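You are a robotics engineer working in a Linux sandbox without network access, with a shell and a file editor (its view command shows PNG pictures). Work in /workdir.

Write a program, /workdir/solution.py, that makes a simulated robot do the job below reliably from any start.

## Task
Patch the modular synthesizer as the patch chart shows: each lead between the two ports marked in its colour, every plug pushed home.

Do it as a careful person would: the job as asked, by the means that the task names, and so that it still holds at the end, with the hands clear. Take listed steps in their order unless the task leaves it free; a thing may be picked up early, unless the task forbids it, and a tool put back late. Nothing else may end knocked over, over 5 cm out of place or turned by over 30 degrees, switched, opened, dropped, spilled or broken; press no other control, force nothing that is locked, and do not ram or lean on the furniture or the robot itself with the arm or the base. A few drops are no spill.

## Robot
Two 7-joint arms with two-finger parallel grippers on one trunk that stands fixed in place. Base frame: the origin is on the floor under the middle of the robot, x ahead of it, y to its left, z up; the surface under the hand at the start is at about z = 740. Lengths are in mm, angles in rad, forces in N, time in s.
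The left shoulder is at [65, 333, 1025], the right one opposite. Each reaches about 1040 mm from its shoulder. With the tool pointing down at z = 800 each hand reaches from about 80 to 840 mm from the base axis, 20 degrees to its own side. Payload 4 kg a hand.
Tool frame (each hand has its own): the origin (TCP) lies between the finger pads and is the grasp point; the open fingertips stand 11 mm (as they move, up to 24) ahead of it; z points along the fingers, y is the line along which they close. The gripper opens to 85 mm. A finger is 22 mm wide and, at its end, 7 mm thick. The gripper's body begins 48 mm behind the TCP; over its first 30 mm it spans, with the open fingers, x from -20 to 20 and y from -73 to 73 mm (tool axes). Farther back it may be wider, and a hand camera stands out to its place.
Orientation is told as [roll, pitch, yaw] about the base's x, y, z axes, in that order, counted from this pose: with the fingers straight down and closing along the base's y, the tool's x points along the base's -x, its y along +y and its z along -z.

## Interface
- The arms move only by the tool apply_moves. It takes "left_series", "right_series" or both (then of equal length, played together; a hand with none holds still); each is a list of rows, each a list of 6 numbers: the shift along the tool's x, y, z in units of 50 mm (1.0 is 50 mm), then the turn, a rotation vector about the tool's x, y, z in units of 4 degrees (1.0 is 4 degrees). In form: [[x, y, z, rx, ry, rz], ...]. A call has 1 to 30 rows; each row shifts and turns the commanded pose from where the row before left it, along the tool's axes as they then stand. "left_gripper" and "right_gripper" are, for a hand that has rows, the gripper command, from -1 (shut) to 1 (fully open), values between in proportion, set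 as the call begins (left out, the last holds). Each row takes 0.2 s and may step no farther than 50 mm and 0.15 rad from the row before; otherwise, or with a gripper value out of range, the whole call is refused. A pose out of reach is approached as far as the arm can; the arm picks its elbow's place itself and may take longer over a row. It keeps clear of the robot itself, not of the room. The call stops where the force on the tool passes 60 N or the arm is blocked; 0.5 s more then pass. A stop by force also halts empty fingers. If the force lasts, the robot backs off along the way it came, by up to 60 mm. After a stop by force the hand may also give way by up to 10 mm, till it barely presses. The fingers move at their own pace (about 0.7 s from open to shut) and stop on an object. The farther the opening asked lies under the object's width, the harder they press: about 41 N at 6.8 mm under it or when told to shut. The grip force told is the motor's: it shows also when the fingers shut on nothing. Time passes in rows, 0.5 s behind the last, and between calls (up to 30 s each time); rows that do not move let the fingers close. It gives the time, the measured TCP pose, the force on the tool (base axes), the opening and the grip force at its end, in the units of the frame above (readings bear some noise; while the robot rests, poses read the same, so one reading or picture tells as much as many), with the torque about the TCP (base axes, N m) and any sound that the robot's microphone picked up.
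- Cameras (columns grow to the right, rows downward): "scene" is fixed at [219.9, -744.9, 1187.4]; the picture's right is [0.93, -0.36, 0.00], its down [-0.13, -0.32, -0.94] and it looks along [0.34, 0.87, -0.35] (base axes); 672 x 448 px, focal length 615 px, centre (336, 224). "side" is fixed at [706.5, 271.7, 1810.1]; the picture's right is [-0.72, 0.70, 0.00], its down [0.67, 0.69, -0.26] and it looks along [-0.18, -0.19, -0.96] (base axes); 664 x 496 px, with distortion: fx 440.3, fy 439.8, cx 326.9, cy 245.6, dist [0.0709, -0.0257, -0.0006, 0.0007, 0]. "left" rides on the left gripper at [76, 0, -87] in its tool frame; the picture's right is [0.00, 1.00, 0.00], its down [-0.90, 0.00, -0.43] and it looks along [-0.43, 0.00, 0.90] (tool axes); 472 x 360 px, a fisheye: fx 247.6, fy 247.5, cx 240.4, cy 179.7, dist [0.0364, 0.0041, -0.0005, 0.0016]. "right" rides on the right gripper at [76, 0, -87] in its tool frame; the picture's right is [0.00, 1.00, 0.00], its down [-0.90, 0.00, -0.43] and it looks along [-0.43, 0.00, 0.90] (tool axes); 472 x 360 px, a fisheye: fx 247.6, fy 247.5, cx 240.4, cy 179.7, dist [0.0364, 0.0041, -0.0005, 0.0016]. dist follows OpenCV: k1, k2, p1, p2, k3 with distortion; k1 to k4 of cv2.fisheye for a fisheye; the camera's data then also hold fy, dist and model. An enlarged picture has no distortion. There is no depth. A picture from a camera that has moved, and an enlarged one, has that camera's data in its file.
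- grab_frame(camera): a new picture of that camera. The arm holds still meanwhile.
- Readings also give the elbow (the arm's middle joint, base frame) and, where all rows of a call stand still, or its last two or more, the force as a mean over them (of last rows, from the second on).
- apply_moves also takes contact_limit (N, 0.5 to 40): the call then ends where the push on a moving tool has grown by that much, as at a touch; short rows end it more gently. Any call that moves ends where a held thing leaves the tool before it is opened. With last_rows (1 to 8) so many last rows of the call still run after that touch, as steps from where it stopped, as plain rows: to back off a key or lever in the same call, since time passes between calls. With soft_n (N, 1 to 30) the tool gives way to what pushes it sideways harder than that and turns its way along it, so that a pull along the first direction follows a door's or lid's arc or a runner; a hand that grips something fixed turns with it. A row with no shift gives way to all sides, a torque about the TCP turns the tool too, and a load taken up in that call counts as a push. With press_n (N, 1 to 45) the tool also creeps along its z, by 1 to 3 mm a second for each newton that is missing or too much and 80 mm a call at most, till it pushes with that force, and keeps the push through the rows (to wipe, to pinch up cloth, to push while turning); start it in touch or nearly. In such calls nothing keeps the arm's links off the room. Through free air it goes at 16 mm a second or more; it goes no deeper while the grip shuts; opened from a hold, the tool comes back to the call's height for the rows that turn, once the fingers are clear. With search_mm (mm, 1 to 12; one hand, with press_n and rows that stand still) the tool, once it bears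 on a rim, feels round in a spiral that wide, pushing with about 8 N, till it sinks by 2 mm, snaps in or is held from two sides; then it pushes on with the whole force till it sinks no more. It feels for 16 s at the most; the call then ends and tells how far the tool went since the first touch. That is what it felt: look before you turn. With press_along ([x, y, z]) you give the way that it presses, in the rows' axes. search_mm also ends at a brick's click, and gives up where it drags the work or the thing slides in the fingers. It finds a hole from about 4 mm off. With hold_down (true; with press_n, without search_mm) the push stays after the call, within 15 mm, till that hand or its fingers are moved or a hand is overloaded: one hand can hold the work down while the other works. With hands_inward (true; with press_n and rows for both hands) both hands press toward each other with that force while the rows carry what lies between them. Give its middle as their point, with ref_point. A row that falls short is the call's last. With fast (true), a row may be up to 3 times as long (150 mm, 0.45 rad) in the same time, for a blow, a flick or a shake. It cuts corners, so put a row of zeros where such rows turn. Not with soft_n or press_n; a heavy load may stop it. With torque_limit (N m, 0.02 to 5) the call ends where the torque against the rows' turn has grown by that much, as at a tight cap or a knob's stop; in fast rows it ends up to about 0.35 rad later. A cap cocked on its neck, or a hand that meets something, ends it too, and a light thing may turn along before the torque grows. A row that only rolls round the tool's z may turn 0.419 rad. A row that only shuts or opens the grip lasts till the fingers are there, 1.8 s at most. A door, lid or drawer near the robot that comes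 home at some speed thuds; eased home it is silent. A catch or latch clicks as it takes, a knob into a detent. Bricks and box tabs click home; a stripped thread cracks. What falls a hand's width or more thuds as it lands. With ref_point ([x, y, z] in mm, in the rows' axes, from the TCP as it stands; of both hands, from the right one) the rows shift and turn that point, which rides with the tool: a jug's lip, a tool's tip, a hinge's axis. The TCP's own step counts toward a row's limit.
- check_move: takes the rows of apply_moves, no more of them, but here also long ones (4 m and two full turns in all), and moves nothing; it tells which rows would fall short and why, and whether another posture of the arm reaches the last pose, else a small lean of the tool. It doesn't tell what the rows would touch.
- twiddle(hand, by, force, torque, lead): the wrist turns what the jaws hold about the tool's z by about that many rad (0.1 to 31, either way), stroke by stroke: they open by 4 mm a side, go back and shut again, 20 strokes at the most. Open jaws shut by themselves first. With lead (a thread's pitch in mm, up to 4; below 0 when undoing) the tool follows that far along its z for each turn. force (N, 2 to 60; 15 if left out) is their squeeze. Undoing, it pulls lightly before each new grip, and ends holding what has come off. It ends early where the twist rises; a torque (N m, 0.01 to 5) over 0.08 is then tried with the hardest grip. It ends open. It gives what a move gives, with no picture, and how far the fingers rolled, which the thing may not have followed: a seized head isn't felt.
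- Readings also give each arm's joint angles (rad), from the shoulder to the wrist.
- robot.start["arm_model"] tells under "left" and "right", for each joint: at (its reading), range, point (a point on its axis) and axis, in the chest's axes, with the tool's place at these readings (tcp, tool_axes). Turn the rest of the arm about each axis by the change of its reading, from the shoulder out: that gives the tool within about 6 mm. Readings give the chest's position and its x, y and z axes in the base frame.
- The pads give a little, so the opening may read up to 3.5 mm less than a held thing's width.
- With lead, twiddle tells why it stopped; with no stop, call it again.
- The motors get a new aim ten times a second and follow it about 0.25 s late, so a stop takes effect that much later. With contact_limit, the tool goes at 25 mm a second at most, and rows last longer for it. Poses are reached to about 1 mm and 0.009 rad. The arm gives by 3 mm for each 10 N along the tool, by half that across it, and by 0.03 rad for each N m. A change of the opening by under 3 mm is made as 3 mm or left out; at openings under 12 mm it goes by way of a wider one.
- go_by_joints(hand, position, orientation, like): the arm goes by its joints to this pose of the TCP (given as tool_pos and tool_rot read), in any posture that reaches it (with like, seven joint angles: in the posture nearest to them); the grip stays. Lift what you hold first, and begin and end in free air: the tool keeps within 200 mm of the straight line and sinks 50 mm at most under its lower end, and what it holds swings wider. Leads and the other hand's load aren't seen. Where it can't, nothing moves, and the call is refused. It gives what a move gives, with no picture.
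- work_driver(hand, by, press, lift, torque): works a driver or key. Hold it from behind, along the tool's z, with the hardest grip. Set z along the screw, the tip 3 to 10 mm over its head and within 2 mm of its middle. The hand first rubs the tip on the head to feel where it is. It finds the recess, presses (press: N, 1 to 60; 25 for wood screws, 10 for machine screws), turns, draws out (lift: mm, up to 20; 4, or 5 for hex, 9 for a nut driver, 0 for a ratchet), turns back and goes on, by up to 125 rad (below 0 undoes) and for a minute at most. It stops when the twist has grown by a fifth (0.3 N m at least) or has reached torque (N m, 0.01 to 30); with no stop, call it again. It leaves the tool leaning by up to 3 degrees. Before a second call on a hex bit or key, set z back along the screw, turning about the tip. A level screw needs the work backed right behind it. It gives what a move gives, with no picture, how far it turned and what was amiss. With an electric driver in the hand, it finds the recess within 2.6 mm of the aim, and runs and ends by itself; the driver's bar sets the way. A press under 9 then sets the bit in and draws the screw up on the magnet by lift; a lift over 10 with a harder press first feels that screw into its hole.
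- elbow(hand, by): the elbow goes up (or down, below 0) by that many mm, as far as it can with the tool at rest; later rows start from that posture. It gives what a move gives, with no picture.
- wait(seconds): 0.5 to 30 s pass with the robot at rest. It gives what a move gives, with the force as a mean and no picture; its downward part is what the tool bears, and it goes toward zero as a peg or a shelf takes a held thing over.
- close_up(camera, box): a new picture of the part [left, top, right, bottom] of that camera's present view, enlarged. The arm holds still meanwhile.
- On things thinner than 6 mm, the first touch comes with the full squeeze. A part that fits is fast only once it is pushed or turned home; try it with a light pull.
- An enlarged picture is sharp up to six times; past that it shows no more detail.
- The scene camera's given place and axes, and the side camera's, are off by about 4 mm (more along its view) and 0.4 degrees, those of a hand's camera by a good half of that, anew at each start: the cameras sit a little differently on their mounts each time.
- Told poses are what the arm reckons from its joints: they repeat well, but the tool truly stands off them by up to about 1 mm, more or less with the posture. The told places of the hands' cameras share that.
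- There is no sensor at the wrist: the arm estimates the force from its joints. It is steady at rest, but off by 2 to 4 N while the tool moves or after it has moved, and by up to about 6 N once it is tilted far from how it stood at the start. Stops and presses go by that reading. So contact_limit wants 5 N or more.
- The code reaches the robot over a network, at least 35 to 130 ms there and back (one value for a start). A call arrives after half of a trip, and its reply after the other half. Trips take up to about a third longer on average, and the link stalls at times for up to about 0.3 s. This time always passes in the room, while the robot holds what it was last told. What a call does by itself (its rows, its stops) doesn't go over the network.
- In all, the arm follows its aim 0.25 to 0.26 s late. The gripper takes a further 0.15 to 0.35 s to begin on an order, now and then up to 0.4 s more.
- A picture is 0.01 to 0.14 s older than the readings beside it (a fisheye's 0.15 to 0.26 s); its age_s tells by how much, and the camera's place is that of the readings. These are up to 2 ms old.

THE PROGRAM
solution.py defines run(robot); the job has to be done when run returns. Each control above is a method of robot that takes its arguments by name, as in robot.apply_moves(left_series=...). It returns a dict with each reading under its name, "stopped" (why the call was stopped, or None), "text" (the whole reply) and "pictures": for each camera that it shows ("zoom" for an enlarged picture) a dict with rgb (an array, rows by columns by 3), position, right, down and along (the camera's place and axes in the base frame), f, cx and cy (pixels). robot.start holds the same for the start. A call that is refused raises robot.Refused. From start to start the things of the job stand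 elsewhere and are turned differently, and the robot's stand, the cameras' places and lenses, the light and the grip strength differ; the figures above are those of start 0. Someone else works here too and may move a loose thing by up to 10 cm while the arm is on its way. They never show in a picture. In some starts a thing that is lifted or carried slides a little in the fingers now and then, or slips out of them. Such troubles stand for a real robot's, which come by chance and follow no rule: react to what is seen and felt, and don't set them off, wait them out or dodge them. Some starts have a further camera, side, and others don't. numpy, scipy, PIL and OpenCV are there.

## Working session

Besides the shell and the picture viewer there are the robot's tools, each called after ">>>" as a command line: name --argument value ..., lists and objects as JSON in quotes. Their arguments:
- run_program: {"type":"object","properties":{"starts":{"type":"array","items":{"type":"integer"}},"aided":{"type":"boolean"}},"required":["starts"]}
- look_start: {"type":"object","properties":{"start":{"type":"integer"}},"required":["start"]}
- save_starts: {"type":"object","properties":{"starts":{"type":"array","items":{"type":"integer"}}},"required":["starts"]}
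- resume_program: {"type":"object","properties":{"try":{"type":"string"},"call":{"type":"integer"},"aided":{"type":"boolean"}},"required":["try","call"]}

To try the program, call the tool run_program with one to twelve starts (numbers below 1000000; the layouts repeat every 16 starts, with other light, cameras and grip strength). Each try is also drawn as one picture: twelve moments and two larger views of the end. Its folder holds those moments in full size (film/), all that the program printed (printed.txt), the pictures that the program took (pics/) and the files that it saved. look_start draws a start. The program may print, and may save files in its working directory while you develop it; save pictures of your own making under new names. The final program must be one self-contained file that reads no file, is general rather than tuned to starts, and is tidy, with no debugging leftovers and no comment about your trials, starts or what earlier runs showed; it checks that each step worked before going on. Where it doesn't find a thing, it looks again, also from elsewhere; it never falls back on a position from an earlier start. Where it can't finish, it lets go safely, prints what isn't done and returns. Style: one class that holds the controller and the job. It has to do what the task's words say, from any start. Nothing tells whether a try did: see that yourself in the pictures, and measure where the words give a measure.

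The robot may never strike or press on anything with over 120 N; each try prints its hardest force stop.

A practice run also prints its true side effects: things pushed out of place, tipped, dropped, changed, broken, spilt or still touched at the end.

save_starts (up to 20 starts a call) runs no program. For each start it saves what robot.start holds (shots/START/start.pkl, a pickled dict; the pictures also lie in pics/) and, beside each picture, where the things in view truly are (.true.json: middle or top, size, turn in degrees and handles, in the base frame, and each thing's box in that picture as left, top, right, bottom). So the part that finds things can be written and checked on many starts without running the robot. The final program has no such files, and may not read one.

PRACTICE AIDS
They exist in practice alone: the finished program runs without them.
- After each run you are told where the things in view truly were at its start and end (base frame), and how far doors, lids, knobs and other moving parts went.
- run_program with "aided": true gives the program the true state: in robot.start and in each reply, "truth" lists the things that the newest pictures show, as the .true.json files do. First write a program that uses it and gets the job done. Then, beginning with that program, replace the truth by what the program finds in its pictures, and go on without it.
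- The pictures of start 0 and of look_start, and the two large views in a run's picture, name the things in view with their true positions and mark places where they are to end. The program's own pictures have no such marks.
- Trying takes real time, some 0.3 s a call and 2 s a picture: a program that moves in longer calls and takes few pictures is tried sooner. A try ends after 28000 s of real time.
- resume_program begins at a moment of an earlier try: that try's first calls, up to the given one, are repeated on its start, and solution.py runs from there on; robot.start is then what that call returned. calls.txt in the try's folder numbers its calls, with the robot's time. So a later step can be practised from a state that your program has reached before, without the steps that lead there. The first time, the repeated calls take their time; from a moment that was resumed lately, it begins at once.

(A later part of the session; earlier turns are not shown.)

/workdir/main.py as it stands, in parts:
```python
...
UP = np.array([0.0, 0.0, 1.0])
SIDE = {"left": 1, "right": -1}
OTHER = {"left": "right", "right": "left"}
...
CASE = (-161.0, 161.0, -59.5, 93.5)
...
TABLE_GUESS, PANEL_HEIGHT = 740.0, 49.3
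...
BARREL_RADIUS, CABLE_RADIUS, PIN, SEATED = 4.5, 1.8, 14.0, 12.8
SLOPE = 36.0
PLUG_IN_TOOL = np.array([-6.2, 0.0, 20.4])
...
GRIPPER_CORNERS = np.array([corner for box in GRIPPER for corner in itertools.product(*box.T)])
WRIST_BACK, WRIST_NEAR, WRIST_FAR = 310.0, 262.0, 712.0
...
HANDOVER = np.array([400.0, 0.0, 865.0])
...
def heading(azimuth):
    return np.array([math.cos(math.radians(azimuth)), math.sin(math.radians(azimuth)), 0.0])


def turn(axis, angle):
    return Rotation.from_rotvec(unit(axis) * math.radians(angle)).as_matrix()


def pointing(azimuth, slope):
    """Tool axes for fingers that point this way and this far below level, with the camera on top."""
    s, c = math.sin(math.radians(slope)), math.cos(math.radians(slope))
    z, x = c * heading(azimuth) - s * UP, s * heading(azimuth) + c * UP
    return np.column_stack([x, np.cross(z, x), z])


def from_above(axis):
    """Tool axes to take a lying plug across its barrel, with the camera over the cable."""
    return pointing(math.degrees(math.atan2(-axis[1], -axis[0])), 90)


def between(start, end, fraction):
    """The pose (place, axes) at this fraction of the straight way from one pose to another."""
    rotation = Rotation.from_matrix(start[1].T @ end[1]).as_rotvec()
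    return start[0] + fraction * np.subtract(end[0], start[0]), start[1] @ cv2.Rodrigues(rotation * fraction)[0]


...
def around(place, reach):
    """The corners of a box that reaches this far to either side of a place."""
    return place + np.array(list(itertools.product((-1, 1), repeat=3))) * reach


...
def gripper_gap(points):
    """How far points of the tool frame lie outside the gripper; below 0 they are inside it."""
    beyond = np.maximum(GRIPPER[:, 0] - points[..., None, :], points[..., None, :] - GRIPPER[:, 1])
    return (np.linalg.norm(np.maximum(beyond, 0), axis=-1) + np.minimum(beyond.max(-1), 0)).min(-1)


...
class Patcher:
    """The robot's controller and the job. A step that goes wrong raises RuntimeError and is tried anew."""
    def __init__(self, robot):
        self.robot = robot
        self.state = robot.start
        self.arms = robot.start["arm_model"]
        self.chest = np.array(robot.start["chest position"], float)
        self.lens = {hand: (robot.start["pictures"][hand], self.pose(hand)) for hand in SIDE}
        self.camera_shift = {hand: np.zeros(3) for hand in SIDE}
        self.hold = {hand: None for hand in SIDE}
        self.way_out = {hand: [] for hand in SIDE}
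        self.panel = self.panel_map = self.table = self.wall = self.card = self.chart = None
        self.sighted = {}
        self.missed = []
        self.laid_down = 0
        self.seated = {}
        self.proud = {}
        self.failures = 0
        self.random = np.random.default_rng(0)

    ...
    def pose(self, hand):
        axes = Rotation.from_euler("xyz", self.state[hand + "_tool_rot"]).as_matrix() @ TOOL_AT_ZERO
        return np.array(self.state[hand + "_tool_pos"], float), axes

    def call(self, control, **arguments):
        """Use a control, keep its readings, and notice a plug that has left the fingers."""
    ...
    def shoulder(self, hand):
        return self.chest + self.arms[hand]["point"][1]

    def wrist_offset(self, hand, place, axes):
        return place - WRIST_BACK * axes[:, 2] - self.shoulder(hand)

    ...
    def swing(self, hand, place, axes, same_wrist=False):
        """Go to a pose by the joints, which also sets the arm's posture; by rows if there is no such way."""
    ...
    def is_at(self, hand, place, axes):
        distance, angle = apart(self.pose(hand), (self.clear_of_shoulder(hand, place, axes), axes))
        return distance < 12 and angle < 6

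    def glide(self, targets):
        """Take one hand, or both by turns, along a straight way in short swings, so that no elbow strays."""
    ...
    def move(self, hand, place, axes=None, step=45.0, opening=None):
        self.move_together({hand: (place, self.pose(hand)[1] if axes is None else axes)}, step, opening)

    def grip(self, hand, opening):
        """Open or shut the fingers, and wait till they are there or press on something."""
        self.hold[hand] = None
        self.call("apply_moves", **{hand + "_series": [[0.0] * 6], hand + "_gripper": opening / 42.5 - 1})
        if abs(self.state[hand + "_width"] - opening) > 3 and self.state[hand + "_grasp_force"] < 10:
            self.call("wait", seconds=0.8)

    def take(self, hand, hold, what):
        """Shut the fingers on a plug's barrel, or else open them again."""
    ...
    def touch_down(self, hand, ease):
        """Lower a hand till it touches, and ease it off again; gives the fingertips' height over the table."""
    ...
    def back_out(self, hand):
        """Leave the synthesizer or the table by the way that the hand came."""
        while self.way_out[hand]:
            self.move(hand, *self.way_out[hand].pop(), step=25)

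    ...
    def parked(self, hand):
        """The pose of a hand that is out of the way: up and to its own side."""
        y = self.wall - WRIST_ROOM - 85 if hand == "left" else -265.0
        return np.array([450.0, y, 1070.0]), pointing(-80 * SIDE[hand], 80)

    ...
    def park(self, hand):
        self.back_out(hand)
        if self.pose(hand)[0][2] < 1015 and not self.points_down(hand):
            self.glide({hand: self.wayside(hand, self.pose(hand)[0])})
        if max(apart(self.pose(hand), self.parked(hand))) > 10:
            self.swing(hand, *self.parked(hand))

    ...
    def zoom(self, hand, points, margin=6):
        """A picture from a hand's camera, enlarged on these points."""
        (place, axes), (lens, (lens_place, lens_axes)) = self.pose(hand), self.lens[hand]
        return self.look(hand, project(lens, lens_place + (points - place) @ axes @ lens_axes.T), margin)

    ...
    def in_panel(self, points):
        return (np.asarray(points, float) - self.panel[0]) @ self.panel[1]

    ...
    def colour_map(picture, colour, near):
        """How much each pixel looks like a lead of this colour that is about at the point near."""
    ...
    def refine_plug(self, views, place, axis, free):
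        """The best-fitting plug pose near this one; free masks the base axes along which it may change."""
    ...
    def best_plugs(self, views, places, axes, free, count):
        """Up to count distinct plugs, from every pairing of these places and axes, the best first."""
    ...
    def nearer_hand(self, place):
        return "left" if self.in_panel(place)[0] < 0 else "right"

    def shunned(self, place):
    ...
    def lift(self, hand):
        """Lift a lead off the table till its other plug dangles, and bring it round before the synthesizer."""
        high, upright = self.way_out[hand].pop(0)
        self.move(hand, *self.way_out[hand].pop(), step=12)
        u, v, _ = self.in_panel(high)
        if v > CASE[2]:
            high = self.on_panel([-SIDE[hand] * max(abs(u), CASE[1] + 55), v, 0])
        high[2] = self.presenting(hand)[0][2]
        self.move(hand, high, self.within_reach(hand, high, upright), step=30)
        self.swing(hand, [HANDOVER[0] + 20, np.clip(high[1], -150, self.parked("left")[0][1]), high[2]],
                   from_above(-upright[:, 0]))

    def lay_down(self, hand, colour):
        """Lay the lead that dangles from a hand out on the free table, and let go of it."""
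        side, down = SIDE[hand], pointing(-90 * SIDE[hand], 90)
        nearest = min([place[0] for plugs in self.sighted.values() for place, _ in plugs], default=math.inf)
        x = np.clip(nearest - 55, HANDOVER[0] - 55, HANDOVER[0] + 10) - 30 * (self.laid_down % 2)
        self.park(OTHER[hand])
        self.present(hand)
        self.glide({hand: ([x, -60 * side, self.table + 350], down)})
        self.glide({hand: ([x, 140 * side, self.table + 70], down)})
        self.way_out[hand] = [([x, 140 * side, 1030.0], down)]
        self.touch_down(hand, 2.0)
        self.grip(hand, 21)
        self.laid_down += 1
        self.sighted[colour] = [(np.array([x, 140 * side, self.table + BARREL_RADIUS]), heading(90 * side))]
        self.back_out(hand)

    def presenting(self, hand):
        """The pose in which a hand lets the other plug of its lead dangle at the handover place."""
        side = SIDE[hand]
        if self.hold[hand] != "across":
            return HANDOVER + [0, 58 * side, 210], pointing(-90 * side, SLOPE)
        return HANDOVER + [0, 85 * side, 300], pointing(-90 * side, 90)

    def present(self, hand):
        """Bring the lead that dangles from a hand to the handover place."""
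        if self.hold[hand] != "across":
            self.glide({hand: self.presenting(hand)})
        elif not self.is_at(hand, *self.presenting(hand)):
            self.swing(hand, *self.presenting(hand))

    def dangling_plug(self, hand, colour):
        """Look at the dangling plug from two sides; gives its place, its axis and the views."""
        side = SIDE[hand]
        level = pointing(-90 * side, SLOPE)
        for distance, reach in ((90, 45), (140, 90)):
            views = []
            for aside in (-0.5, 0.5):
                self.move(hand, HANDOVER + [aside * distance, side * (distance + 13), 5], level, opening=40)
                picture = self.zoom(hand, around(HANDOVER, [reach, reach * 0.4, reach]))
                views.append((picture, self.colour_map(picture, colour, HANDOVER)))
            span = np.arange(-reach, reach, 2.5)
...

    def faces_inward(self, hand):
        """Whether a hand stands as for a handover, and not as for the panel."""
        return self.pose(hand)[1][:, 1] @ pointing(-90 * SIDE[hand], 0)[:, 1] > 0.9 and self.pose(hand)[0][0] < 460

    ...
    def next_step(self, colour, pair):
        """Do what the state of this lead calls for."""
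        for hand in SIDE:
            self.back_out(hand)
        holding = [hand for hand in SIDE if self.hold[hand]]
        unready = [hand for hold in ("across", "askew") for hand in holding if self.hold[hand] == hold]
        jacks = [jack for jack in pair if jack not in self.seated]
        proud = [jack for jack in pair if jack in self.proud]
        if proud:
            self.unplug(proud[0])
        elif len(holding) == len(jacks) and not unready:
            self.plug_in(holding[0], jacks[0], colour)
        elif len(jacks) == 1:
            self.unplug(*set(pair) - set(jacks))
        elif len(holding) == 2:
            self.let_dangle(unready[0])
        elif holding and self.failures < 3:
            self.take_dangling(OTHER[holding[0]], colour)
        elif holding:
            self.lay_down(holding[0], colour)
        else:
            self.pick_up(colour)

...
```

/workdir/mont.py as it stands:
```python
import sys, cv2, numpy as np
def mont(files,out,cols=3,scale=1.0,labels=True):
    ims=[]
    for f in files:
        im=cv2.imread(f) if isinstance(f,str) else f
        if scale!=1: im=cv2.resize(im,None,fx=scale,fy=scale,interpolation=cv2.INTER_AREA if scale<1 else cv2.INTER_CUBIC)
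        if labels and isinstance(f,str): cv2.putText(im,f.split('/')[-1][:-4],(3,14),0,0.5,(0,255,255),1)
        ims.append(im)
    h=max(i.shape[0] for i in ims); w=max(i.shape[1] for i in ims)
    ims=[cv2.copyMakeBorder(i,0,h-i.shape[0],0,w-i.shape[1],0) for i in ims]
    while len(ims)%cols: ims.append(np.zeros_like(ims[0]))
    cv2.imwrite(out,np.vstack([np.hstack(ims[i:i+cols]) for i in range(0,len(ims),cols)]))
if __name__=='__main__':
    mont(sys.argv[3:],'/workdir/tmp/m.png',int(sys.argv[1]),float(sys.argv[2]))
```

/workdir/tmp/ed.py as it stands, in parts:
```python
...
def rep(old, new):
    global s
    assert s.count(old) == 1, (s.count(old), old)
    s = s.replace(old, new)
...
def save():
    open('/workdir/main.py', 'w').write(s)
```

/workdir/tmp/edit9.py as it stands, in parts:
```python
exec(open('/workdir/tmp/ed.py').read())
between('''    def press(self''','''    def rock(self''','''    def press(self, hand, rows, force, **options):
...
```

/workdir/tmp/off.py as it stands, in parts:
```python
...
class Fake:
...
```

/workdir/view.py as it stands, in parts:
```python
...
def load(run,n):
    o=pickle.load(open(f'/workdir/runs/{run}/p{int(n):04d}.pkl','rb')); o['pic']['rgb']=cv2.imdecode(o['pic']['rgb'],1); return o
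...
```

```bash
cd /workdir && cat dev.py mk.sh mkres.py lg.sh view.py; ls tmp; cat tmp/dry.py
```

```text
# ---- dev harness
import pickle, time as _time, traceback
np.set_printoptions(suppress=True, linewidth=200, precision=1)
ONLY = None
FORCE = {}
SAVE = True
CAP = 10
DROP = 0
class Logged:
    def __init__(s, robot): s.r = robot; s.start = robot.start; s.Refused = robot.Refused; s.n = 0; s.log = open('log.txt', 'w'); s.truth = None; s.last = robot.start
    def __getattr__(s, name):
        def f(**k):
            s.n += 1
            try: o = getattr(s.r, name)(**k)
            except s.Refused as e: s.log.write(f"{s.n} REFUSED {name} {e} {k if name != 'apply_moves' else ''}\n"); raise
            if o.get('truth'): s.truth = o['truth']
            if name in ('grab_frame', 'close_up'):
                s.log.write(f"{s.n} {name} {k}\n")
            else:
                s.last = o
                t = f"{s.n} t{o['time_s']:.0f} {name[:5]}"
                for h in SIDE:
                    if h + '_series' in k or k.get('hand') == h:
                        q = np.array(o[h + '_joint angles']); r = np.array(s.start['arm_model'][h]['range']); m = np.minimum(q - r[:, 0], r[:, 1] - q)
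                        t += f" |{h[0]} n{len(k.get(h + '_series', []))} {np.round(o[h + '_tool_pos'], 1)} w{o[h + '_width']} F{np.round(o[h + '_wrist_force'])} q{np.round(q, 1)} el{np.round(o[h + '_elbow'])}" + (f" MARGIN j{m.argmin() + 1} {m.min():.2f}" if m.min() < 0.15 else '')
                ex = [l for l in o['text'].split('\n') if l and not l.startswith(('left', 'right', 'chest', 'time_s'))]
                s.log.write(t + ' ' + ' / '.join(ex) + '\n')
            s.log.flush()
            return o
        return f
def note(P, *a):
    t = ' '.join(str(x) for x in a); P.robot.log.write('## ' + t + '\n'); P.robot.log.flush()
def tplugs(P, colour):
    return [(np.array(t['centre']), t.get('tilt')) for t in P.robot.truth or [] if t['name'] == colour + ' plug']
def near(P, colour, place):
    T = tplugs(P, colour)
    if not T: return 'no truth'
    c, tilt = min(T, key=lambda t: np.linalg.norm(t[0] - place)); return f'err {place - c} tilt {tilt}'
class Dev(Patcher):
    dice = None
    def call(s, control, **k):
        if s.dice is None: s.dice = np.random.default_rng(int(abs(np.sum(s.state['left_tool_pos']) * 1000 + np.sum(s.state['right_tool_pos']) * 77)))
        for h in SIDE:
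            if DROP and s.hold[h] and (k.get('hand') == h or h + '_series' in k) and not {'press_n', 'contact_limit'} & set(k) and s.pose(h)[0][2] > 835 and s.dice.random() < DROP:
                note(s, 'DROP', h, s.hold, [f.name for f in traceback.extract_stack()[-8:-1] if f.name not in ('noted', 'attempt', 'next_step')])
                for g in (-0.6, -1): s.robot.apply_moves(**{h + '_series': [[0.0] * 6] * 4, h + '_gripper': g})
                break
        return super().call(control, **k)
    def look(s, hand, pixels=None, margin=10):
        p = super().look(hand, pixels, margin)
        if SAVE: pickle.dump({'pic': {**p, 'rgb': cv2.imencode('.png', p['rgb'])[1]}, 'pose': s.pose(hand), 'panel': s.panel, 'truth': s.robot.truth, 'hand': hand}, open(f'p{s.robot.n:04d}.pkl', 'wb'))
        return p
    def calibrate(s, hand):
        r = super().calibrate(hand); note(s, 'calib', hand, r, s.camera_shift[hand]); return r
    def find_panel(s):
        super().find_panel(); note(s, 'panel', s.panel[0], round(s.panel_yaw(), 1), np.degrees(s.panel[1][:2, 2]))
        if SAVE: np.save('map.npy', s.panel_map)
    def plan_order(s, chart):
        r = super().plan_order(chart); note(s, 'order', r, chart); return [c for c in r if not ONLY or c in ONLY]
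    def lying_plugs(s, picture, colour, middle, reach, least):
        r = super().lying_plugs(picture, colour, middle, reach, least)
        if r: note(s, 'lying', colour, reach, *[f'{a:.2f} {b} {near(s, colour, b + 1.5 * c)};' for a, b, c in r])
        return r
    def choose_grasp(s, hand, colour, middle, close):
        t = _time.time(); g = super().choose_grasp(hand, colour, middle, close)
        note(s, 'grasp', f"c{g.cost:.1f} {'NO ' if g.barred else ''}draw {g.draw} {g.place[:2]} lean{np.degrees(g.pose[1][2, :2]).round()}"); return g
    def held_ahead(s, hand, colour):
        r = super().held_ahead(hand, colour); p, a = s.pose(hand); T = tplugs(s, colour); n = p + a @ PLUG_IN_TOOL
        note(s, 'ahead', colour, r, *[f'true {(c - n) @ unit(a[:, 2] * [1, 1, 0]):.1f} dz {(c - n)[2]:.1f} tilt {t}' for c, t in T if np.linalg.norm(c - n) < 20]); return r
    def touch_down(s, hand, ease):
        r = super().touch_down(hand, ease); note(s, 'touch', round(r, 1)); return r
    def find_wall(s, picture):
        super().find_wall(picture); note(s, 'wall', s.wall, s.wall - s.panel[0][1], 'card', s.card[0])
    def dangling_plug(s, hand, colour):
        r = super().dangling_plug(hand, colour); note(s, 'dangling', r[0], 'lean', np.degrees(r[1][:2]), round(s.plug_scores(r[2], r[0][None], r[1][None])[0], 2), near(s, colour, r[0] + 1.5 * r[1])); return r
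    def register(s, hand, jack):
        r = super().register(hand, jack); note(s, 'register', hand, jack, r and round(r, 1), s.on_panel(JACKS[jack]), np.degrees(s.panel[1][:2, 2])); return r
    def line_up(s, hand, jack):
        r = super().line_up(hand, jack); note(s, 'azimuth', r); return r
    def standing(s, picture, jack, colour):
        r = super().standing(picture, jack, colour); note(s, 'standing', jack, colour, round(r[0], 2), r[1], round(float(r[2]), 2)); return r
    def seat(s, hand, jack, colour, azimuth):
        s.aim = s.at_jack(jack, azimuth); return super().seat(hand, jack, colour, azimuth)
    def press(s, hand, rows, force, **k):
        r = super().press(hand, rows, force, **k); note(s, 'press', force, 'rock' if 'ref_point' in k else 'search', r, 'off', s.pose(hand)[0] - s.aim[0]); return r
    def next_step(s, colour, pair):
        note(s, 'STEP', colour, s.hold); s.colour = colour; super().next_step(colour, pair)
    troubles = 0
    def attempt(s, step, *a):
        def noted(*a):
            try: step(*a)
            except (RuntimeError, s.robot.Refused) as e: note(s, 'TROUBLE', e); s.troubles += 1; raise
        if s.troubles > CAP: raise SystemError('too many troubles')
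        return super().attempt(noted, *a)
def run(robot):
    P = Dev(Logged(robot)); t = _time.time()
    try: P.work()
    except Exception: traceback.print_exc(file=P.robot.log); traceback.print_exc()
    print('seated', len(P.seated), 'sim', P.state['time_s'], 'real', round(_time.time() - t))
#!/bin/bash
# usage: mk.sh [python list for ONLY]
cd /workdir; cat main.py dev.py > solution.py
[ -n "$1" ] && sed -i "s/^ONLY = None/ONLY = $1/" solution.py
python3 -m py_compile solution.py
"""usage: mkres.py run call "['black']" ["extra python, P is the controller"]: solution.py that goes on from that call."""
import sys,re,pickle,base64,zlib,glob,numpy as np
sys.path.insert(0,'/workdir/tmp')
from off import *
from view import load
run,call,todo=sys.argv[1],int(sys.argv[2]),eval(sys.argv[3]); extra=sys.argv[4] if len(sys.argv)>4 else ''
log=open(f'runs/{run}/log.txt').read(); ns=sorted(int(f[-8:-4]) for f in glob.glob(f'runs/{run}/p0*.pkl'))
P=Patcher(Fake()); first=[n for n in ns if load(run,n)['panel']][0]; P.panel=load(run,first)['panel']; P.table=P.panel[0][2]-PANEL_HEIGHT
views=[(pic,q) for n in ns if n<26 for pic in [load(run,n)['pic']] if pic.get('model')!='fisheye' for q,v in P.chart_diagrams(pic) if P.chart_marks(v)]
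P.find_card(views)
chart=eval(re.search(r'## order \[.*?\] (\{.*\})',log)[1])
shift={h:np.array(v.split(),float).tolist() for h,v in re.findall(r'## calib (\w+) True \[(.*?)\]',log)}
panel=load(run,[n for n in ns if n<=call][-1])['panel']
st=dict(panel=[a.tolist() for a in panel],card=[a.tolist() for a in P.card],table=float(P.table),wall=float(re.search(r'## wall ([\d.]+)',log)[1]),chart=chart,shift=shift,
        map=base64.b64encode(zlib.compress((np.load(f'runs/{run}/map.npy')*500).astype(np.uint8).tobytes())).decode(),shape=np.load(f'runs/{run}/map.npy').shape)
open('solution.py','w').write(open('main.py').read()+open('dev.py').read()+f'''
ST={st!r}
def run(robot):
    import base64, zlib
    robot.start['pictures'] = {{h: robot.grab_frame(camera=h)['pictures'][h] for h in SIDE}}
    P = Dev(Logged(robot)); t = _time.time(); todo = {todo!r}
    P.panel = tuple(map(np.array, ST['panel'])); P.card = tuple(map(np.array, ST['card'])); P.table = ST['table']; P.wall = ST['wall']; P.chart = ST['chart']
    P.camera_shift = {{h: np.array(v) for h, v in ST['shift'].items()}}
    P.panel_map = np.frombuffer(zlib.decompress(base64.b64decode(ST['map'])), np.uint8).reshape(ST['shape']).astype(np.float32) / 500
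    P.seated = {{j: c for c, p in P.chart.items() if c not in todo for j in p}}
    try:
{chr(10).join("        "+l for l in (extra or "for c in todo: P.patch(c, P.chart[c])").split(chr(10)))}
    except Exception: traceback.print_exc(file=P.robot.log); traceback.print_exc()
    print('seated', len(P.seated), 'sim', P.state['time_s'], 'real', round(_time.time() - t))
''')
#!/bin/bash
# lg.sh run from to [all]: notes (and calls) between two call numbers
awk -v a=$2 -v b=$3 -v all=$4 '/^[0-9]/{n=$1} n>=a && n<=b { if (/^##/) print n, $0; else if (all && !/ wait/) print }' /workdir/runs/$1/log.txt | sed 's/ q\[[^]]*\] el\[[^]]*\]//g; s/ no truth;//g; s/; the commanded pose is now the measured one//; s/{.camera.: //; s/, .box.*//; s/ MARGIN j. [-0-9.]*//g; s/None/-/g; s/.left.: //; s/.right.: //; s/## //' | cut -c1-${W:-150}
import sys,pickle,cv2,numpy as np,glob
from mont import mont
def load(run,n):
    o=pickle.load(open(f'/workdir/runs/{run}/p{int(n):04d}.pkl','rb')); o['pic']['rgb']=cv2.imdecode(o['pic']['rgb'],1); return o
if __name__=='__main__':
    ims=[]
    for a in sys.argv[3:]:
        run,ns=a.split(':')
        for n in ns.split(','):
            im=load(run,n)['pic']['rgb'][:,:,::-1].copy(); cv2.putText(im,f'{run[-7:]} {n}',(3,14),0,0.5,(0,255,255),1); ims.append(im)
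    mont(ims,'/workdir/tmp/m.png',int(sys.argv[1]),float(sys.argv[2]))
cands.pkl
chartfit.py
d2.py
d3.py
d4.py
d5.py
dry.py
ed.py
edit1.py
edit2.py
edit3.py
edit4.py
edit5.py
edit6.py
edit7.py
edit8.py
edit9.py
exp1.py
exp2.py
exp3.py
g1.py
g2.py
g3.py
g4.py
h1.py
h2.py
h3.py
held.pkl
j1.py
k1.py
k2.py
lay.pkl
lay.py
m.png
m1.png
m2.png
m_left0.png
m_left1.png
m_right0.png
m_right1.png
m_scene0.png
m_scene1.png
m_scene2.png
m_scene3.png
m_side0.png
m_side1.png
m_side2.png
m_side3.png
main_022.py
main_023.py
main_027.py
main_031.py
main_031a.py
main_033.py
off.py
p1.py
s1.py
s2.py
s3.py
synth.pkl
t1.py
t2.py
t3.py
t4.py
t5.py
t6.py
top.py
top2.py
tr.py
v1.py
v2.py
v3.py
v4.py
v5.py
v6.py
v7.py
v8.py
v9.py
wall.py
from off import *
import random, main
lay=pickle.load(open('lay.pkl','rb'))
ch={'red':[(0,0),(1,0)],'yellow':[(0,1),(2,0)],'blue':[(1,1),(3,0)],'green':[(2,1),(4,1)],'orange':[(3,2),(4,0)],'purple':[(3,1),(5,1)],'black':[(4,2),(5,0)]}
BODY=np.array([[x,y,z] for lo,hi in GRIPPER for x in np.linspace(lo[0],hi[0],3) for y in np.linspace(lo[1],hi[1],3) for z in np.linspace(lo[2],hi[2],3)])
import os; BIAS=float(os.environ.get('BIAS',0))
class Rob:
    Refused=KeyError
    def __init__(s,p): s.start=Fake().start; s.st=dict(s.start); s.n=0; s.t=0; s.p=p; s.warn={}
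    def put(s,h,q):
        t,a,pts,_=s.P.forward(h,q); s.st={**s.st,h+'_joint angles':list(q),h+'_tool_pos':t,h+'_tool_rot':Rotation.from_matrix(a@TOOL_AT_ZERO).as_euler('xyz')}; s.pts=pts
    def pose(s,h): return np.array(s.st[h+'_tool_pos'],float),Rotation.from_euler('xyz',s.st[h+'_tool_rot']).as_matrix()@TOOL_AT_ZERO
    def w(s,kind,val):
        import inspect
        fn=[f.function for f in inspect.stack() if f.filename.endswith('main.py')]
        k=(kind,'<'.join(f for f in fn if f not in('call','work','patch','next_step','move_together','attempt','<genexpr>')))
        if val>s.warn.get(k,(-1e9,))[0]: s.warn[k]=(round(float(val)),s.n)
    def check(s,h,pose,pts=None):
        P=s.P
        if P.panel is None: return
        o=s.pose(OTHER[h]); d=np.linalg.norm(pose[0]-o[0]); body=pose[0]+BODY@pose[1].T
        if all(P.hold.values()) and d>250: s.w('tether',d)
        if P.hold[h] and any(c==P.colour for c in P.seated.values()):
            j=[j for j,c in P.seated.items() if c==P.colour][0]; dd=np.linalg.norm(pose[0]-P.on_panel(JACKS[j]))
            if dd>260: s.w('tether1',dd)
        if d<500:
            g=gripper_gap((body-o[0])@o[1]).min()
            if g<25: s.w('hands',-g)
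        if pts is not None and max(pts[3][1]+70,pts[5][1]+70,body[:,1].max())-P.wall>-10: s.w('wall',max(pts[3][1]+70,pts[5][1]+70,body[:,1].max())-P.wall)
        if pts is not None and P.seated:
            b=P.in_panel(body); m=(abs(b[:,0])<135)&(b[:,1]>-45)&(b[:,1]<130)
            if m.any() and b[m,2].min()<60: s.w('plugs',60-b[m,2].min())
        if pts is not None and body[:,2].min()<760: s.w('table',760-body[:,2].min())
    def fin(s,text=''):
        s.n+=1
        for h in SIDE:
            if s.P.hold[h] and random.random()<s.p: s.st={**s.st,h+'_width':random.choice([0,0,4.])}
        return {**s.st,'stopped':None,'text':text}
    def go_by_joints(s,hand,position,orientation,like):
        q0=np.array(s.st[hand+'_joint angles']); q1=np.array(like); a=s.pose(hand); t1,a1,_,_=s.P.forward(hand,q1)
        if np.linalg.norm(t1-position)>5: s.w('unreach',np.linalg.norm(t1-position))
        r=np.array(s.start['arm_model'][hand]['range']); m=np.minimum(q1-r[:,0],r[:,1]-q1)
        if abs(q1[1])<0.25: s.w('j2',100*(0.25-abs(q1[1])))
        if abs(q1-q0).max()>2.2: s.w(f'big j{abs(q1-q0).argmax()+1}',10*abs(q1-q0).max())
        if m.min()<0.03: s.w(f'limit j{m.argmin()+1}',-100*m.min())
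        for t in np.linspace(0,1,9):
            tool,ax,pts,_=s.P.forward(hand,q0+t*(q1-q0)); s.check(hand,(tool,ax),pts)
            dv=np.linalg.norm(tool-between(a,(t1,a1),t)[0])
            if dv>130: s.w('dev',dv)
        s.t+=1+abs(q1-q0).max()/0.37; s.put(hand,q1); return s.fin()
    def apply_moves(s,contact_limit=None,press_n=None,**k):
        for h in SIDE:
            if h+'_series' not in k: continue
            p,a=s.pose(h); way=[]
            for r in k[h+'_series']:
                assert np.linalg.norm(r[:3])<=1 and np.linalg.norm(r[3:])*4<8.5
                p=p+a@np.array(r[:3])*50; a=a@cv2.Rodrigues(np.radians(np.array(r[3:])*4.))[0]; way.append((p,a))
            if contact_limit: p[2]=max(p[2],764); p[1]=min(p[1],s.P.wall-19)
            if press_n: p[2]=815
            q0=np.array(s.st[h+'_joint angles']); s.put(h,s.P.posture(h,p,a,True)); q1=np.array(s.st[h+'_joint angles'])
            if h=='left' and (abs(q1-q0).max()>1.0 or abs(q1[5])<0.25): s.w('leftrows',abs(q1-q0).max()*10)
            if h+'_gripper' in k: w=(k[h+'_gripper']+1)*42.5; s.st[h+'_width']=w if w>1 else (getattr(s,'thick',8.8) if random.random()>s.p*15 else 0)
            s.t+=0.5+0.2*len(way)
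        for h in SIDE:
            if h+'_series' in k: s.check(h,s.pose(h))
        if press_n and random.random()<s.p*20:
            h=[h for h in SIDE if h+'_series' in k][0]; s.st[h+'_tool_pos']=s.st[h+'_tool_pos']+[0,0,random.choice([6,14])]; return s.fin()
        return s.fin('snap')
    def wait(s,seconds): s.t+=seconds; return s.fin()
class Dry(Patcher):
    colour=None; bias={}
    def look(s,hand,pixels=None,margin=10): return {'hand':hand}
    def calibrate(s,h): return True
    def spot_panel(s,p): return s.lay[0]
    def fit_jacks(s,p,r): return r
    def match_panel(s,p,r,reach): return r
    def ink(s,*a): return None
    def chart_diagrams(s,p): return [(None,None)]
    def chart_marks(s,v): return ch
    def colour_map(s,*a): return None
    def lying_plugs(s,pic,c,middle,reach,least=0):
        pl=[(0.9,*p[1:]) for p in s.lay[1][c]]
        return [p for p in pl if abs(p[1][:2]-middle[:2]).max()<reach][:2]
    def lay_down(s,hand,colour): super().lay_down(hand,colour); s.lay[1][colour]=[(0.9,*p) for p in s.sighted[colour]]
    def find_card(s,v): s.card=(s.panel[0]+[270,-40,92],1.22*np.column_stack([heading(-90),pointing(0,-60)[:,[2,0]]]))
    def find_wall(s,p): s.wall=s.panel[0][1]+395
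    def choose_grasp(s,hand,colour,middle,close):
        G=[]
        for _,plug,axis in s.lying_plugs(None,colour,middle,20 if close else 100):
            for slack in (0,) if close else (0,45,75,105):
                place=plug-slack*axis; draw=-60*axis if slack else None; a,pose=s.grasp_pose(hand,place,axis,draw)
                G.append(Grasp(a>20+4*s.failures,a+s.shunned(place)+(15+slack/100)*(slack>0)+s.bias.setdefault((colour,slack),random.random()*BIAS),(plug,axis),place,pose,draw))
        if not G: raise RuntimeError('gone')
        s.g=min(G,key=lambda g:g[:2]); s.last=colour; return s.g
    def draw_out(s,hand,d): super().draw_out(hand,d); s.lay[1][s.last]=[(0.9,s.g.plug[0]+d,s.g.plug[1])]; s.bias[s.last,0]=0
    def held_ahead(s,h,c): return 0.0
    def best_plugs(s,*a): return [(0.9,HANDOVER+np.random.randn(3)*8,unit(-UP+np.random.randn(3)*0.05))] if random.random()>s.robot.p*20 else []
    def refine_plug(s,v,p,a,f): return 0.9,p,a
    def standing(s,p,j,c): return (0.9,0.0,1) if random.random()>s.robot.p*8 else random.choice([(0.9,4.0,1),(0.1,0,0)])
    def next_step(s,c,p): s.colour=c; super().next_step(c,p)
    def plan_order(s,c): return ['red','yellow','blue','purple','orange','green','black']
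def go(a):
    i,p,seed=a
    random.seed(seed); np.random.seed(seed); R=Rob(p); P=Dry(R); R.P=P; P.lay=(lay[i][0],dict(lay[i][1])); P.extra=[]
    import io,contextlib; f=io.StringIO()
    with contextlib.redirect_stdout(f): P.work()
    return f'L{i} calls {R.n} t {R.t:.0f} seated {len(P.seated)} troubles {f.getvalue().count(chr(10))} hold {P.hold}'+('\n'+f.getvalue()[-700:] if len(P.seated)<14 else ''),R.warn
if __name__=='__main__':
    from multiprocessing import Pool
    p=float(sys.argv[1]); W={}
    jobs=[(int(i),p,k) for k,i in enumerate(sys.argv[2:])]
    for (i,_,_),(t,w) in zip(jobs,Pool(4).map(go,jobs)):
        print(t)
        for k,v in w.items(): W.setdefault(k,[]).append((v[0],i))
    for k,v in sorted(W.items()): print(k,sorted(v)[::-1][:3])
```

```bash
cd /workdir/tmp && cat ed.py off.py && cat > l1.py <<'E'
from off import *
lay=pickle.load(open('lay.pkl','rb'))
for i,(panel,pl) in enumerate(lay[:16]):
    o=panel[0]; s=' '.join(f"{c[:2]}"+'/'.join(f"{p[1][0]:.0f},{p[1][1]:.0f}" for p in v) for c,v in pl.items())
    print(i,o[:2].round(),s)
E
python3 l1.py
```

```text
s = open('/workdir/main.py').read()
def rep(old, new):
    global s
    assert s.count(old) == 1, (s.count(old), old)
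    s = s.replace(old, new)
def between(start, end, new):
    global s
    assert s.count(start) == 1, (s.count(start), start)
    i = s.index(start); j = s.index(end, i)
    s = s[:i] + new + s[j:]
def save():
    open('/workdir/main.py', 'w').write(s)
import sys,pickle,time,math; sys.path.insert(0,'/workdir')
import numpy as np, cv2
np.set_printoptions(suppress=True,linewidth=200)
from main import *
from mont import mont
class Fake:
    def __init__(s): s.start=pickle.load(open('/workdir/shots/0/start.pkl','rb')); s.Refused=ValueError
def L(i,n): return pickle.load(open(f'/workdir/data/{i}/{n}.pkl','rb'))Traceback (most recent call last):
  File "/workdir/tmp/l1.py", line 3, in <module>
    for i,(panel,pl) in enumerate(lay[:16]):
                                  ~~~^^^^^
KeyError: slice(None, 16, None)
```

```bash
cd /workdir/tmp && sed -i 's/for i,(panel,pl) in enumerate(lay\[:16\]):/for i,(panel,pl) in lay.items():/' l1.py && python3 l1.py
```

```text
0 [575.  97.] re516,348/481,329 or643,310/682,310 bl609,323/570,322 bl727,355/766,362 ye480,-121/447,-143 gr604,-126/644,-126 pu702,-172/740,-159
1 [652.  98.] re515,340/480,321 or640,337/680,340 bl509,216/549,214 bl711,347/751,351 ye484,-36/451,-13 gr588,-167/549,-169 pu703,-170/740,-155
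2 [650.  90.] re429,300/461,277 or653,351/693,352 bl617,333/577,335 bl767,333/727,337 ye473,-124/435,-114 gr605,-158/644,-155 pu711,-164/751,-168
3 [608.  93.] re472,301/432,304 or638,331/678,327 bl568,311/608,310 bl736,330/775,326 ye523,-160/558,-134 gr645,-155/608,-139 pu680,-159/720,-155
4 [651.  90.] re466,249/430,231 or639,352/679,348 bl560,351/601,352 bl754,296/795,297 ye478,-82/447,-107 gr499,-14/532,8 pu627,-126/588,-119
5 [615.  96.] re525,323/485,321 or635,316/675,315 bl454,205/491,219 bl701,323/740,324 ye464,-15/424,-10 gr643,-145/605,-134 pu719,-174/681,-169
6 [651. 103.] re542,211/502,209 or776,230/816,233 bl655,333/615,338 bl764,325/804,324 ye599,-116/561,-105 gr559,-21/519,-16 pu758,-148/794,-132
7 [576. 102.] re437,257/398,247 or689,324/649,319 bl587,334/549,322 bl717,351/758,350 ye518,-165/558,-158 gr605,-124/645,-128 pu721,-133/681,-131
8 [578.  83.] re455,215/419,231 or642,300/680,291 bl566,306/605,300 bl738,285/777,281 ye447,-35/412,-17 gr614,-149/654,-150 pu681,-125/721,-125
9 [686. 186.] re577,440/538,433 or687,409/727,413 bl513,287/549,304 bl780,406/815,424 ye549,11/584,31 gr695,-87 pu742,-52/778,-33
10 [696.  89.] re538,293/506,317 or700,316/739,308 bl644,311/605,311 bl774,342/813,339 ye527,-59/568,-58 gr654,-144/694,-141 pu773,-185/738,-167
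11 [578.  99.] re438,288/398,286 or631,351/671,350 bl553,338/593,336 bl824,287/863,278 ye518,-126/556,-119 gr645,-119/606,-124 pu704,-111/742,-99
12 [623. 133.] re449,324/489,325 or679,376/719,374 bl570,349/609,340 bl801,381/781,371 ye579,-90/542,-76 gr656,-101/694,-90 pu735,-87/774,-78
13 [689. 139.] re515,270/475,263 or692,412/732,407 bl619,384/659,377 bl830,389/790,386 ye614,-75/579,-57 gr704,-106/664,-105 pu749,-84/787,-95
14 [628.  88.] re531,310/492,304 or623,320/662,316 bl434,235/474,236 bl697,308/736,310 ye484,-79/444,-76 gr595,-126/635,-122 pu674,-138/711,-145
15 [587.  90.] re521,324/481,330 or655,355/695,354 bl616,344/576,343 bl747,310/784,322 ye544,-153/504,-155 gr595,-154/634,-145 pu684,-162/724,-166
```

```bash
cd /workdir/tmp && cp ../main.py main_034.py && cat > edit10.py <<'E'
exec(open('/workdir/tmp/ed.py').read())
rep('''        return "left" if self.in_panel(place)[0] < 0 else "right"
''', '''        return "left" if place[1] > min(self.panel[0][1], 100) else "right"
''')
rep('''        self.swing(hand, [HANDOVER[0] + 20, np.clip(high[1], -150, self.parked("left")[0][1]), high[2]],
                   from_above(-upright[:, 0]))
''', '''        y = np.clip(high[1], -150, self.parked("left")[0][1] if hand == "left" else 100)
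        self.swing(hand, [HANDOVER[0] + 20, y, high[2]], from_above(-upright[:, 0]))
''')
between('''    def lay_down(self, hand, colour):''', '''    def faces_inward(self, hand):''', '''    def lay_down(self, hand, colour):
        """Lay the lead that dangles from a hand out on the free table, and let go of it."""
        side, down = SIDE[hand], pointing(-90 * SIDE[hand], 90)
        leads = [place[0] for plugs in self.sighted.values() for place, _ in plugs if abs(place[1]) < 260]
        x = np.clip(min(leads, default=math.inf) - 50, HANDOVER[0] - 20, min(self.panel[0][0] - 140, HANDOVER[0] + 80))
        self.park(OTHER[hand])
        self.present(hand)
        self.glide({hand: ([x, -60 * side, self.table + 350], down)})
        self.glide({hand: ([x, 140 * side, self.table + 70], down)})
        self.way_out[hand] = [([x, 140 * side, 1030.0], down)]
        self.touch_down(hand, 2.0)
        self.grip(hand, 21)
        self.sighted[colour] = [(np.array([x, -50 * side, self.table + BARREL_RADIUS]), heading(-90 * side))]
        self.back_out(hand)

    def presenting(self, hand, twist=0):
        """The pose in which a hand lets the other plug of its lead dangle at the handover place, turned by twist."""
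        aside, height, slope = (85, 300, 90) if self.hold[hand] == "across" else (58, 210, SLOPE)
        azimuth = twist - 90 * SIDE[hand]
        return HANDOVER - aside * heading(azimuth) + height * UP, pointing(azimuth, slope)

    def present(self, hand):
        """Bring the lead that dangles from a hand to the handover place."""
        if self.hold[hand] != "across":
            self.glide({hand: self.presenting(hand)})
        elif not self.is_at(hand, *self.presenting(hand)):
            self.swing(hand, *self.presenting(hand))

    def dangling_plug(self, hand, colour):
        """Look at the dangling plug from two sides; gives its place, its axis and the views."""
        side = SIDE[hand]
        level = pointing(-90 * side, SLOPE)
        for distance, reach, leans in ((90, 45, (14, 31)), (140, 90, (14, 31, 50, 70))):
            views = []
            for aside in (-0.5, 0.5):
                self.move(hand, HANDOVER + [aside * distance, side * (distance + 13), 5], level, opening=40)
                picture = self.zoom(hand, around(HANDOVER, [reach, reach * 0.4, reach]))
                views.append((picture, self.colour_map(picture, colour, HANDOVER)))
            span = np.arange(-reach, reach, 2.5)
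            places = HANDOVER + np.stack(np.meshgrid(span, span, span), -1).reshape(-1, 3)
            axes = [-UP] + [pointing(azimuth, 90 - lean)[:, 2] for lean in leans
                            for azimuth in range(0, 360, 45 if lean < 45 else 30)]
            for score, place, axis in self.best_plugs(views, places, axes, np.ones(3), 1):
                if axis[2] < -0.1 and score > (0.55 if axis[2] < -0.75 else 0.72):
                    return place, axis, views
        raise RuntimeError(f"no {colour} plug was seen dangling")

    def dangling_grasp(self, hand, place, axis):
        """The handiest side from which to take a plug that dangles aslant: how awkward it is, and the tool's axes."""
        facing = Rotation.align_vectors([axis], [-UP])[0].as_matrix() @ pointing(-90 * SIDE[hand], SLOPE)
        cable = place - 45 * axis + np.outer(np.arange(10, 200, 10), UP)
        sides = []
        for spin in range(-75, 76, 15):
            axes = turn(axis, spin) @ facing
            tools = place - (PLUG_IN_TOOL + np.outer([0, 60], UP)) @ axes.T
            wrists = self.wrist_offset(hand, tools, axes)
            _, v, height = self.in_panel(tools[0] + GRIPPER_CORNERS @ axes.T).T
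            lacking = max(0, WRIST_NEAR - np.linalg.norm(wrists, axis=1).min(),
                          self.table + 110 - (wrists + self.shoulder(hand))[:, 2].min(),
                          np.max(np.where(v > CASE[2] - 10, 90, 25 - PANEL_HEIGHT) - height),
                          -8 - gripper_gap((cable - tools[0]) @ axes).min())
            sides.append((abs(spin) / 15 + lacking, axes))
        return min(sides, key=lambda option: option[0])

    def take_dangling(self, hand, colour):
        """Take the plug that dangles from the other hand, so that it stands tip down in the fingers."""
        side, holder = SIDE[hand], OTHER[hand]
        level = pointing(-90 * side, SLOPE)
        if self.pose(hand)[0][2] > HANDOVER[2] + 80 or not self.faces_inward(hand):
            self.park(hand)
            self.present(holder)
            self.swing(hand, HANDOVER + [0, 145 * side, 70], level)
        self.present(holder)
        place, axis, views = self.dangling_plug(hand, colour)
        twist = min(range(-90, 91, 30), key=lambda angle: abs(angle) / 8 + self.dangling_grasp(
            hand, HANDOVER + turn(UP, angle) @ (place - HANDOVER), turn(UP, angle) @ axis)[0])
        if twist:
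            self.move(holder, *self.presenting(holder, twist), step=10)
            self.call("wait", seconds=2.0)
            place, axis, views = self.dangling_plug(hand, colour)
        awkward, axes = self.dangling_grasp(hand, place, axis)
        if awkward > 20:
            raise RuntimeError(f"the {colour} plug hangs out of the fingers' reach")
        self.move(hand, place - axes @ (PLUG_IN_TOOL + 40 * UP), axes, step=30)
        picture = self.zoom(hand, around(place, [25, 15, 35]))
        views.append((picture, self.colour_map(picture, colour, place)))
        score, place, truer = self.refine_plug(views, place, axis, np.ones(3))
        if score < 0.55:
            raise RuntimeError(f"the {colour} plug does not hang still")
        axes = Rotation.align_vectors([truer], [axis])[0].as_matrix() @ axes
        self.way_out[hand] = [(place - axes @ (PLUG_IN_TOOL + 60 * UP), axes)]
        self.move(hand, place - axes @ PLUG_IN_TOOL, axes, step=12)
        self.take(hand, "upright", f"the dangling {colour} plug")
        self.way_out[hand].clear()
        if not self.faces_inward(hand):
            self.move(hand, HANDOVER + 30 * UP, level, step=15)

''')
rep('''        self.laid_down = 0
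''', '')
rep("elif holding and self.failures < 3:", "elif holding and self.failures < 4:")
save()
E
python3 edit10.py && cat > a1.py <<'E'
from off import *
lay=pickle.load(open('lay.pkl','rb'))
for L_ in (0,6):
  P=Patcher(Fake()); P.panel=lay[L_][0]; P.table=740
  for hand in SIDE:
    print(L_,hand)
    for lean in (5,12,20,30,45,65,80):
        row=[]
        for az in range(0,360,30):
            axis=pointing(az,90-lean)[:,2]; place=HANDOVER+axis*35+35*UP-0*UP
            tw=min(range(-90,91,30),key=lambda a:abs(a)/8+P.dangling_grasp(hand,HANDOVER+turn(UP,a)@(place-HANDOVER),turn(UP,a)@axis)[0])
            c,ax=P.dangling_grasp(hand,HANDOVER+turn(UP,tw)@(place-HANDOVER),turn(UP,tw)@axis)
            row.append(f'{tw:3d}/{c:2.0f}/{np.degrees(np.arcsin(-ax[2,2])):2.0f}')
        print(lean,' '.join(row))
E
python3 a1.py
```

```text
0 left
5   0/ 0/36   0/ 0/38   0/ 0/40   0/ 0/41   0/ 0/40   0/ 0/38   0/ 0/36   0/ 0/33   0/ 0/32   0/ 0/31   0/ 0/32   0/ 0/33
12   0/ 0/35   0/ 0/41   0/ 0/46   0/ 0/48   0/ 0/46   0/ 0/41   0/ 0/35   0/ 0/29   0/ 0/25   0/ 0/24   0/ 0/25   0/ 0/29
20   0/ 0/34   0/ 0/44   0/ 0/52   0/ 1/56   0/ 0/52   0/ 0/44   0/ 0/34   0/ 0/24   0/ 0/18   0/ 0/16   0/ 0/18   0/ 0/24
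30   0/ 1/38   0/ 0/45 -30/ 0/45   0/ 4/45   0/ 2/45   0/ 0/45   0/ 0/31   0/ 0/18   0/ 0/ 9   0/ 0/ 6   0/ 0/ 9   0/ 0/18
45   0/ 1/34   0/ 1/55   0/ 1/55   0/ 3/55   0/ 1/55   0/ 0/45   0/ 0/25   0/ 0/ 7   0/ 0/-5 -30/ 0/-5   0/ 0/-5   0/ 0/ 7
65   0/ 3/50   0/ 1/50   0/ 0/62   0/ 2/62   0/ 0/62   0/ 0/38   0/ 0/14   0/ 1/ 3 -30/ 1/ 3  30/ 3/ 3   0/ 3/ 3   0/ 1/ 3
80 -30/ 1/-6   0/ 3/42   0/ 2/30   0/ 4/30   0/ 2/30   0/ 0/30   0/ 2/30   0/ 1/-6 -30/ 1/-6 -60/ 1/-6  30/ 1/-6   0/ 1/-6
0 right
5   0/ 0/36   0/ 0/33   0/ 0/32   0/ 0/31   0/ 0/32   0/ 0/33   0/ 0/36   0/ 0/38   0/ 0/40   0/ 0/41   0/ 0/40   0/ 0/38
12   0/ 0/35   0/ 0/29   0/ 0/25   0/ 0/24   0/ 0/25   0/ 0/29   0/ 0/35   0/ 0/41   0/ 0/46   0/ 0/48   0/ 0/46   0/ 0/41
20   0/ 0/34   0/ 0/24   0/ 0/18   0/ 0/16   0/ 0/18   0/ 0/24   0/ 0/34   0/ 0/44   0/ 0/52   0/ 1/56   0/ 0/52   0/ 0/44
30   0/ 1/38   0/ 0/18   0/ 0/ 9   0/ 0/ 6   0/ 0/ 9   0/ 0/18   0/ 0/31   0/ 0/45   0/ 2/45   0/ 4/45  30/ 0/45   0/ 0/45
45   0/ 1/34   0/ 0/ 7   0/ 0/-5  30/ 0/-5   0/ 0/-5   0/ 0/ 7   0/ 0/25   0/ 0/45   0/ 1/55   0/ 3/55   0/ 1/55   0/ 1/55
65   0/ 3/50   0/ 1/ 3 -30/ 1/ 3 -60/ 1/ 3  30/ 1/ 3   0/ 1/ 3   0/ 0/14   0/ 0/38   0/ 0/62   0/ 2/62   0/ 0/62   0/ 1/50
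80  30/ 1/-6   0/ 1/-6 -30/ 1/-6 -60/ 1/-6  30/ 4/30   0/ 4/30   0/ 2/30   0/ 0/30   0/ 2/30   0/ 4/30   0/ 2/30   0/ 3/42
6 left
5   0/ 0/36   0/ 0/38   0/ 0/40   0/ 0/41   0/ 0/40   0/ 0/38   0/ 0/36   0/ 0/33   0/ 0/32   0/ 0/31   0/ 0/32   0/ 0/33
12   0/ 0/35   0/ 0/41   0/ 0/46   0/ 0/48   0/ 0/46   0/ 0/41   0/ 0/35   0/ 0/29   0/ 0/25   0/ 0/24   0/ 0/25   0/ 0/29
20   0/ 0/34   0/ 0/44   0/ 0/52   0/ 1/56   0/ 0/52   0/ 0/44   0/ 0/34   0/ 0/24   0/ 0/18   0/ 0/16   0/ 0/18   0/ 0/24
30   0/ 1/38   0/ 0/45 -30/ 0/45   0/ 4/45   0/ 2/45   0/ 0/45   0/ 0/31   0/ 0/18   0/ 0/ 9   0/ 0/ 6   0/ 0/ 9   0/ 0/18
45   0/ 1/34   0/ 1/55   0/ 1/55   0/ 3/55   0/ 1/55   0/ 0/45   0/ 0/25   0/ 0/ 7   0/ 0/-5   0/ 2/-5   0/ 0/-5   0/ 0/ 7
65   0/ 3/50   0/ 1/50   0/ 0/62   0/ 2/62   0/ 0/62   0/ 0/38   0/ 0/14   0/ 1/ 3 -30/ 1/ 3   0/ 5/ 3   0/ 3/ 3   0/ 1/ 3
80 -30/ 1/-6   0/ 3/42   0/ 2/30   0/ 4/30   0/ 2/30   0/ 0/30   0/ 0/ 6   0/ 1/-6 -30/ 1/-6   0/ 5/-6   0/ 3/-6   0/ 1/-6
6 right
5   0/ 0/36   0/ 0/33   0/ 0/32   0/ 0/31   0/ 0/32   0/ 0/33   0/ 0/36   0/ 0/38   0/ 0/40   0/ 0/41   0/ 0/40   0/ 0/38
12   0/ 0/35   0/ 0/29   0/ 0/25   0/ 0/24   0/ 0/25   0/ 0/29   0/ 0/35   0/ 0/41   0/ 0/46   0/ 0/48   0/ 0/46   0/ 0/41
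20   0/ 0/34   0/ 0/24   0/ 0/18   0/ 0/16   0/ 0/18   0/ 0/24   0/ 0/34   0/ 0/44   0/ 0/52   0/ 1/56   0/ 0/52   0/ 0/44
30   0/ 1/38   0/ 0/18   0/ 0/ 9   0/ 0/ 6   0/ 0/ 9   0/ 0/18   0/ 0/31   0/ 0/45   0/ 2/45   0/ 4/45  30/ 0/45   0/ 0/45
45   0/ 1/34   0/ 0/ 7   0/ 0/-5   0/ 2/-5   0/ 0/-5   0/ 0/ 7   0/ 0/25   0/ 0/45   0/ 1/55   0/ 3/55   0/ 1/55   0/ 1/55
65   0/ 3/50   0/ 1/ 3   0/ 3/ 3   0/ 5/ 3  30/ 1/ 3   0/ 1/ 3   0/ 0/14   0/ 0/38   0/ 0/62   0/ 2/62   0/ 0/62   0/ 1/50
80  30/ 1/-6   0/ 1/-6   0/ 3/-6   0/ 5/-6  30/ 1/-6   0/ 1/-6   0/ 0/ 6   0/ 0/30   0/ 2/30   0/ 4/30   0/ 2/30   0/ 3/42
```

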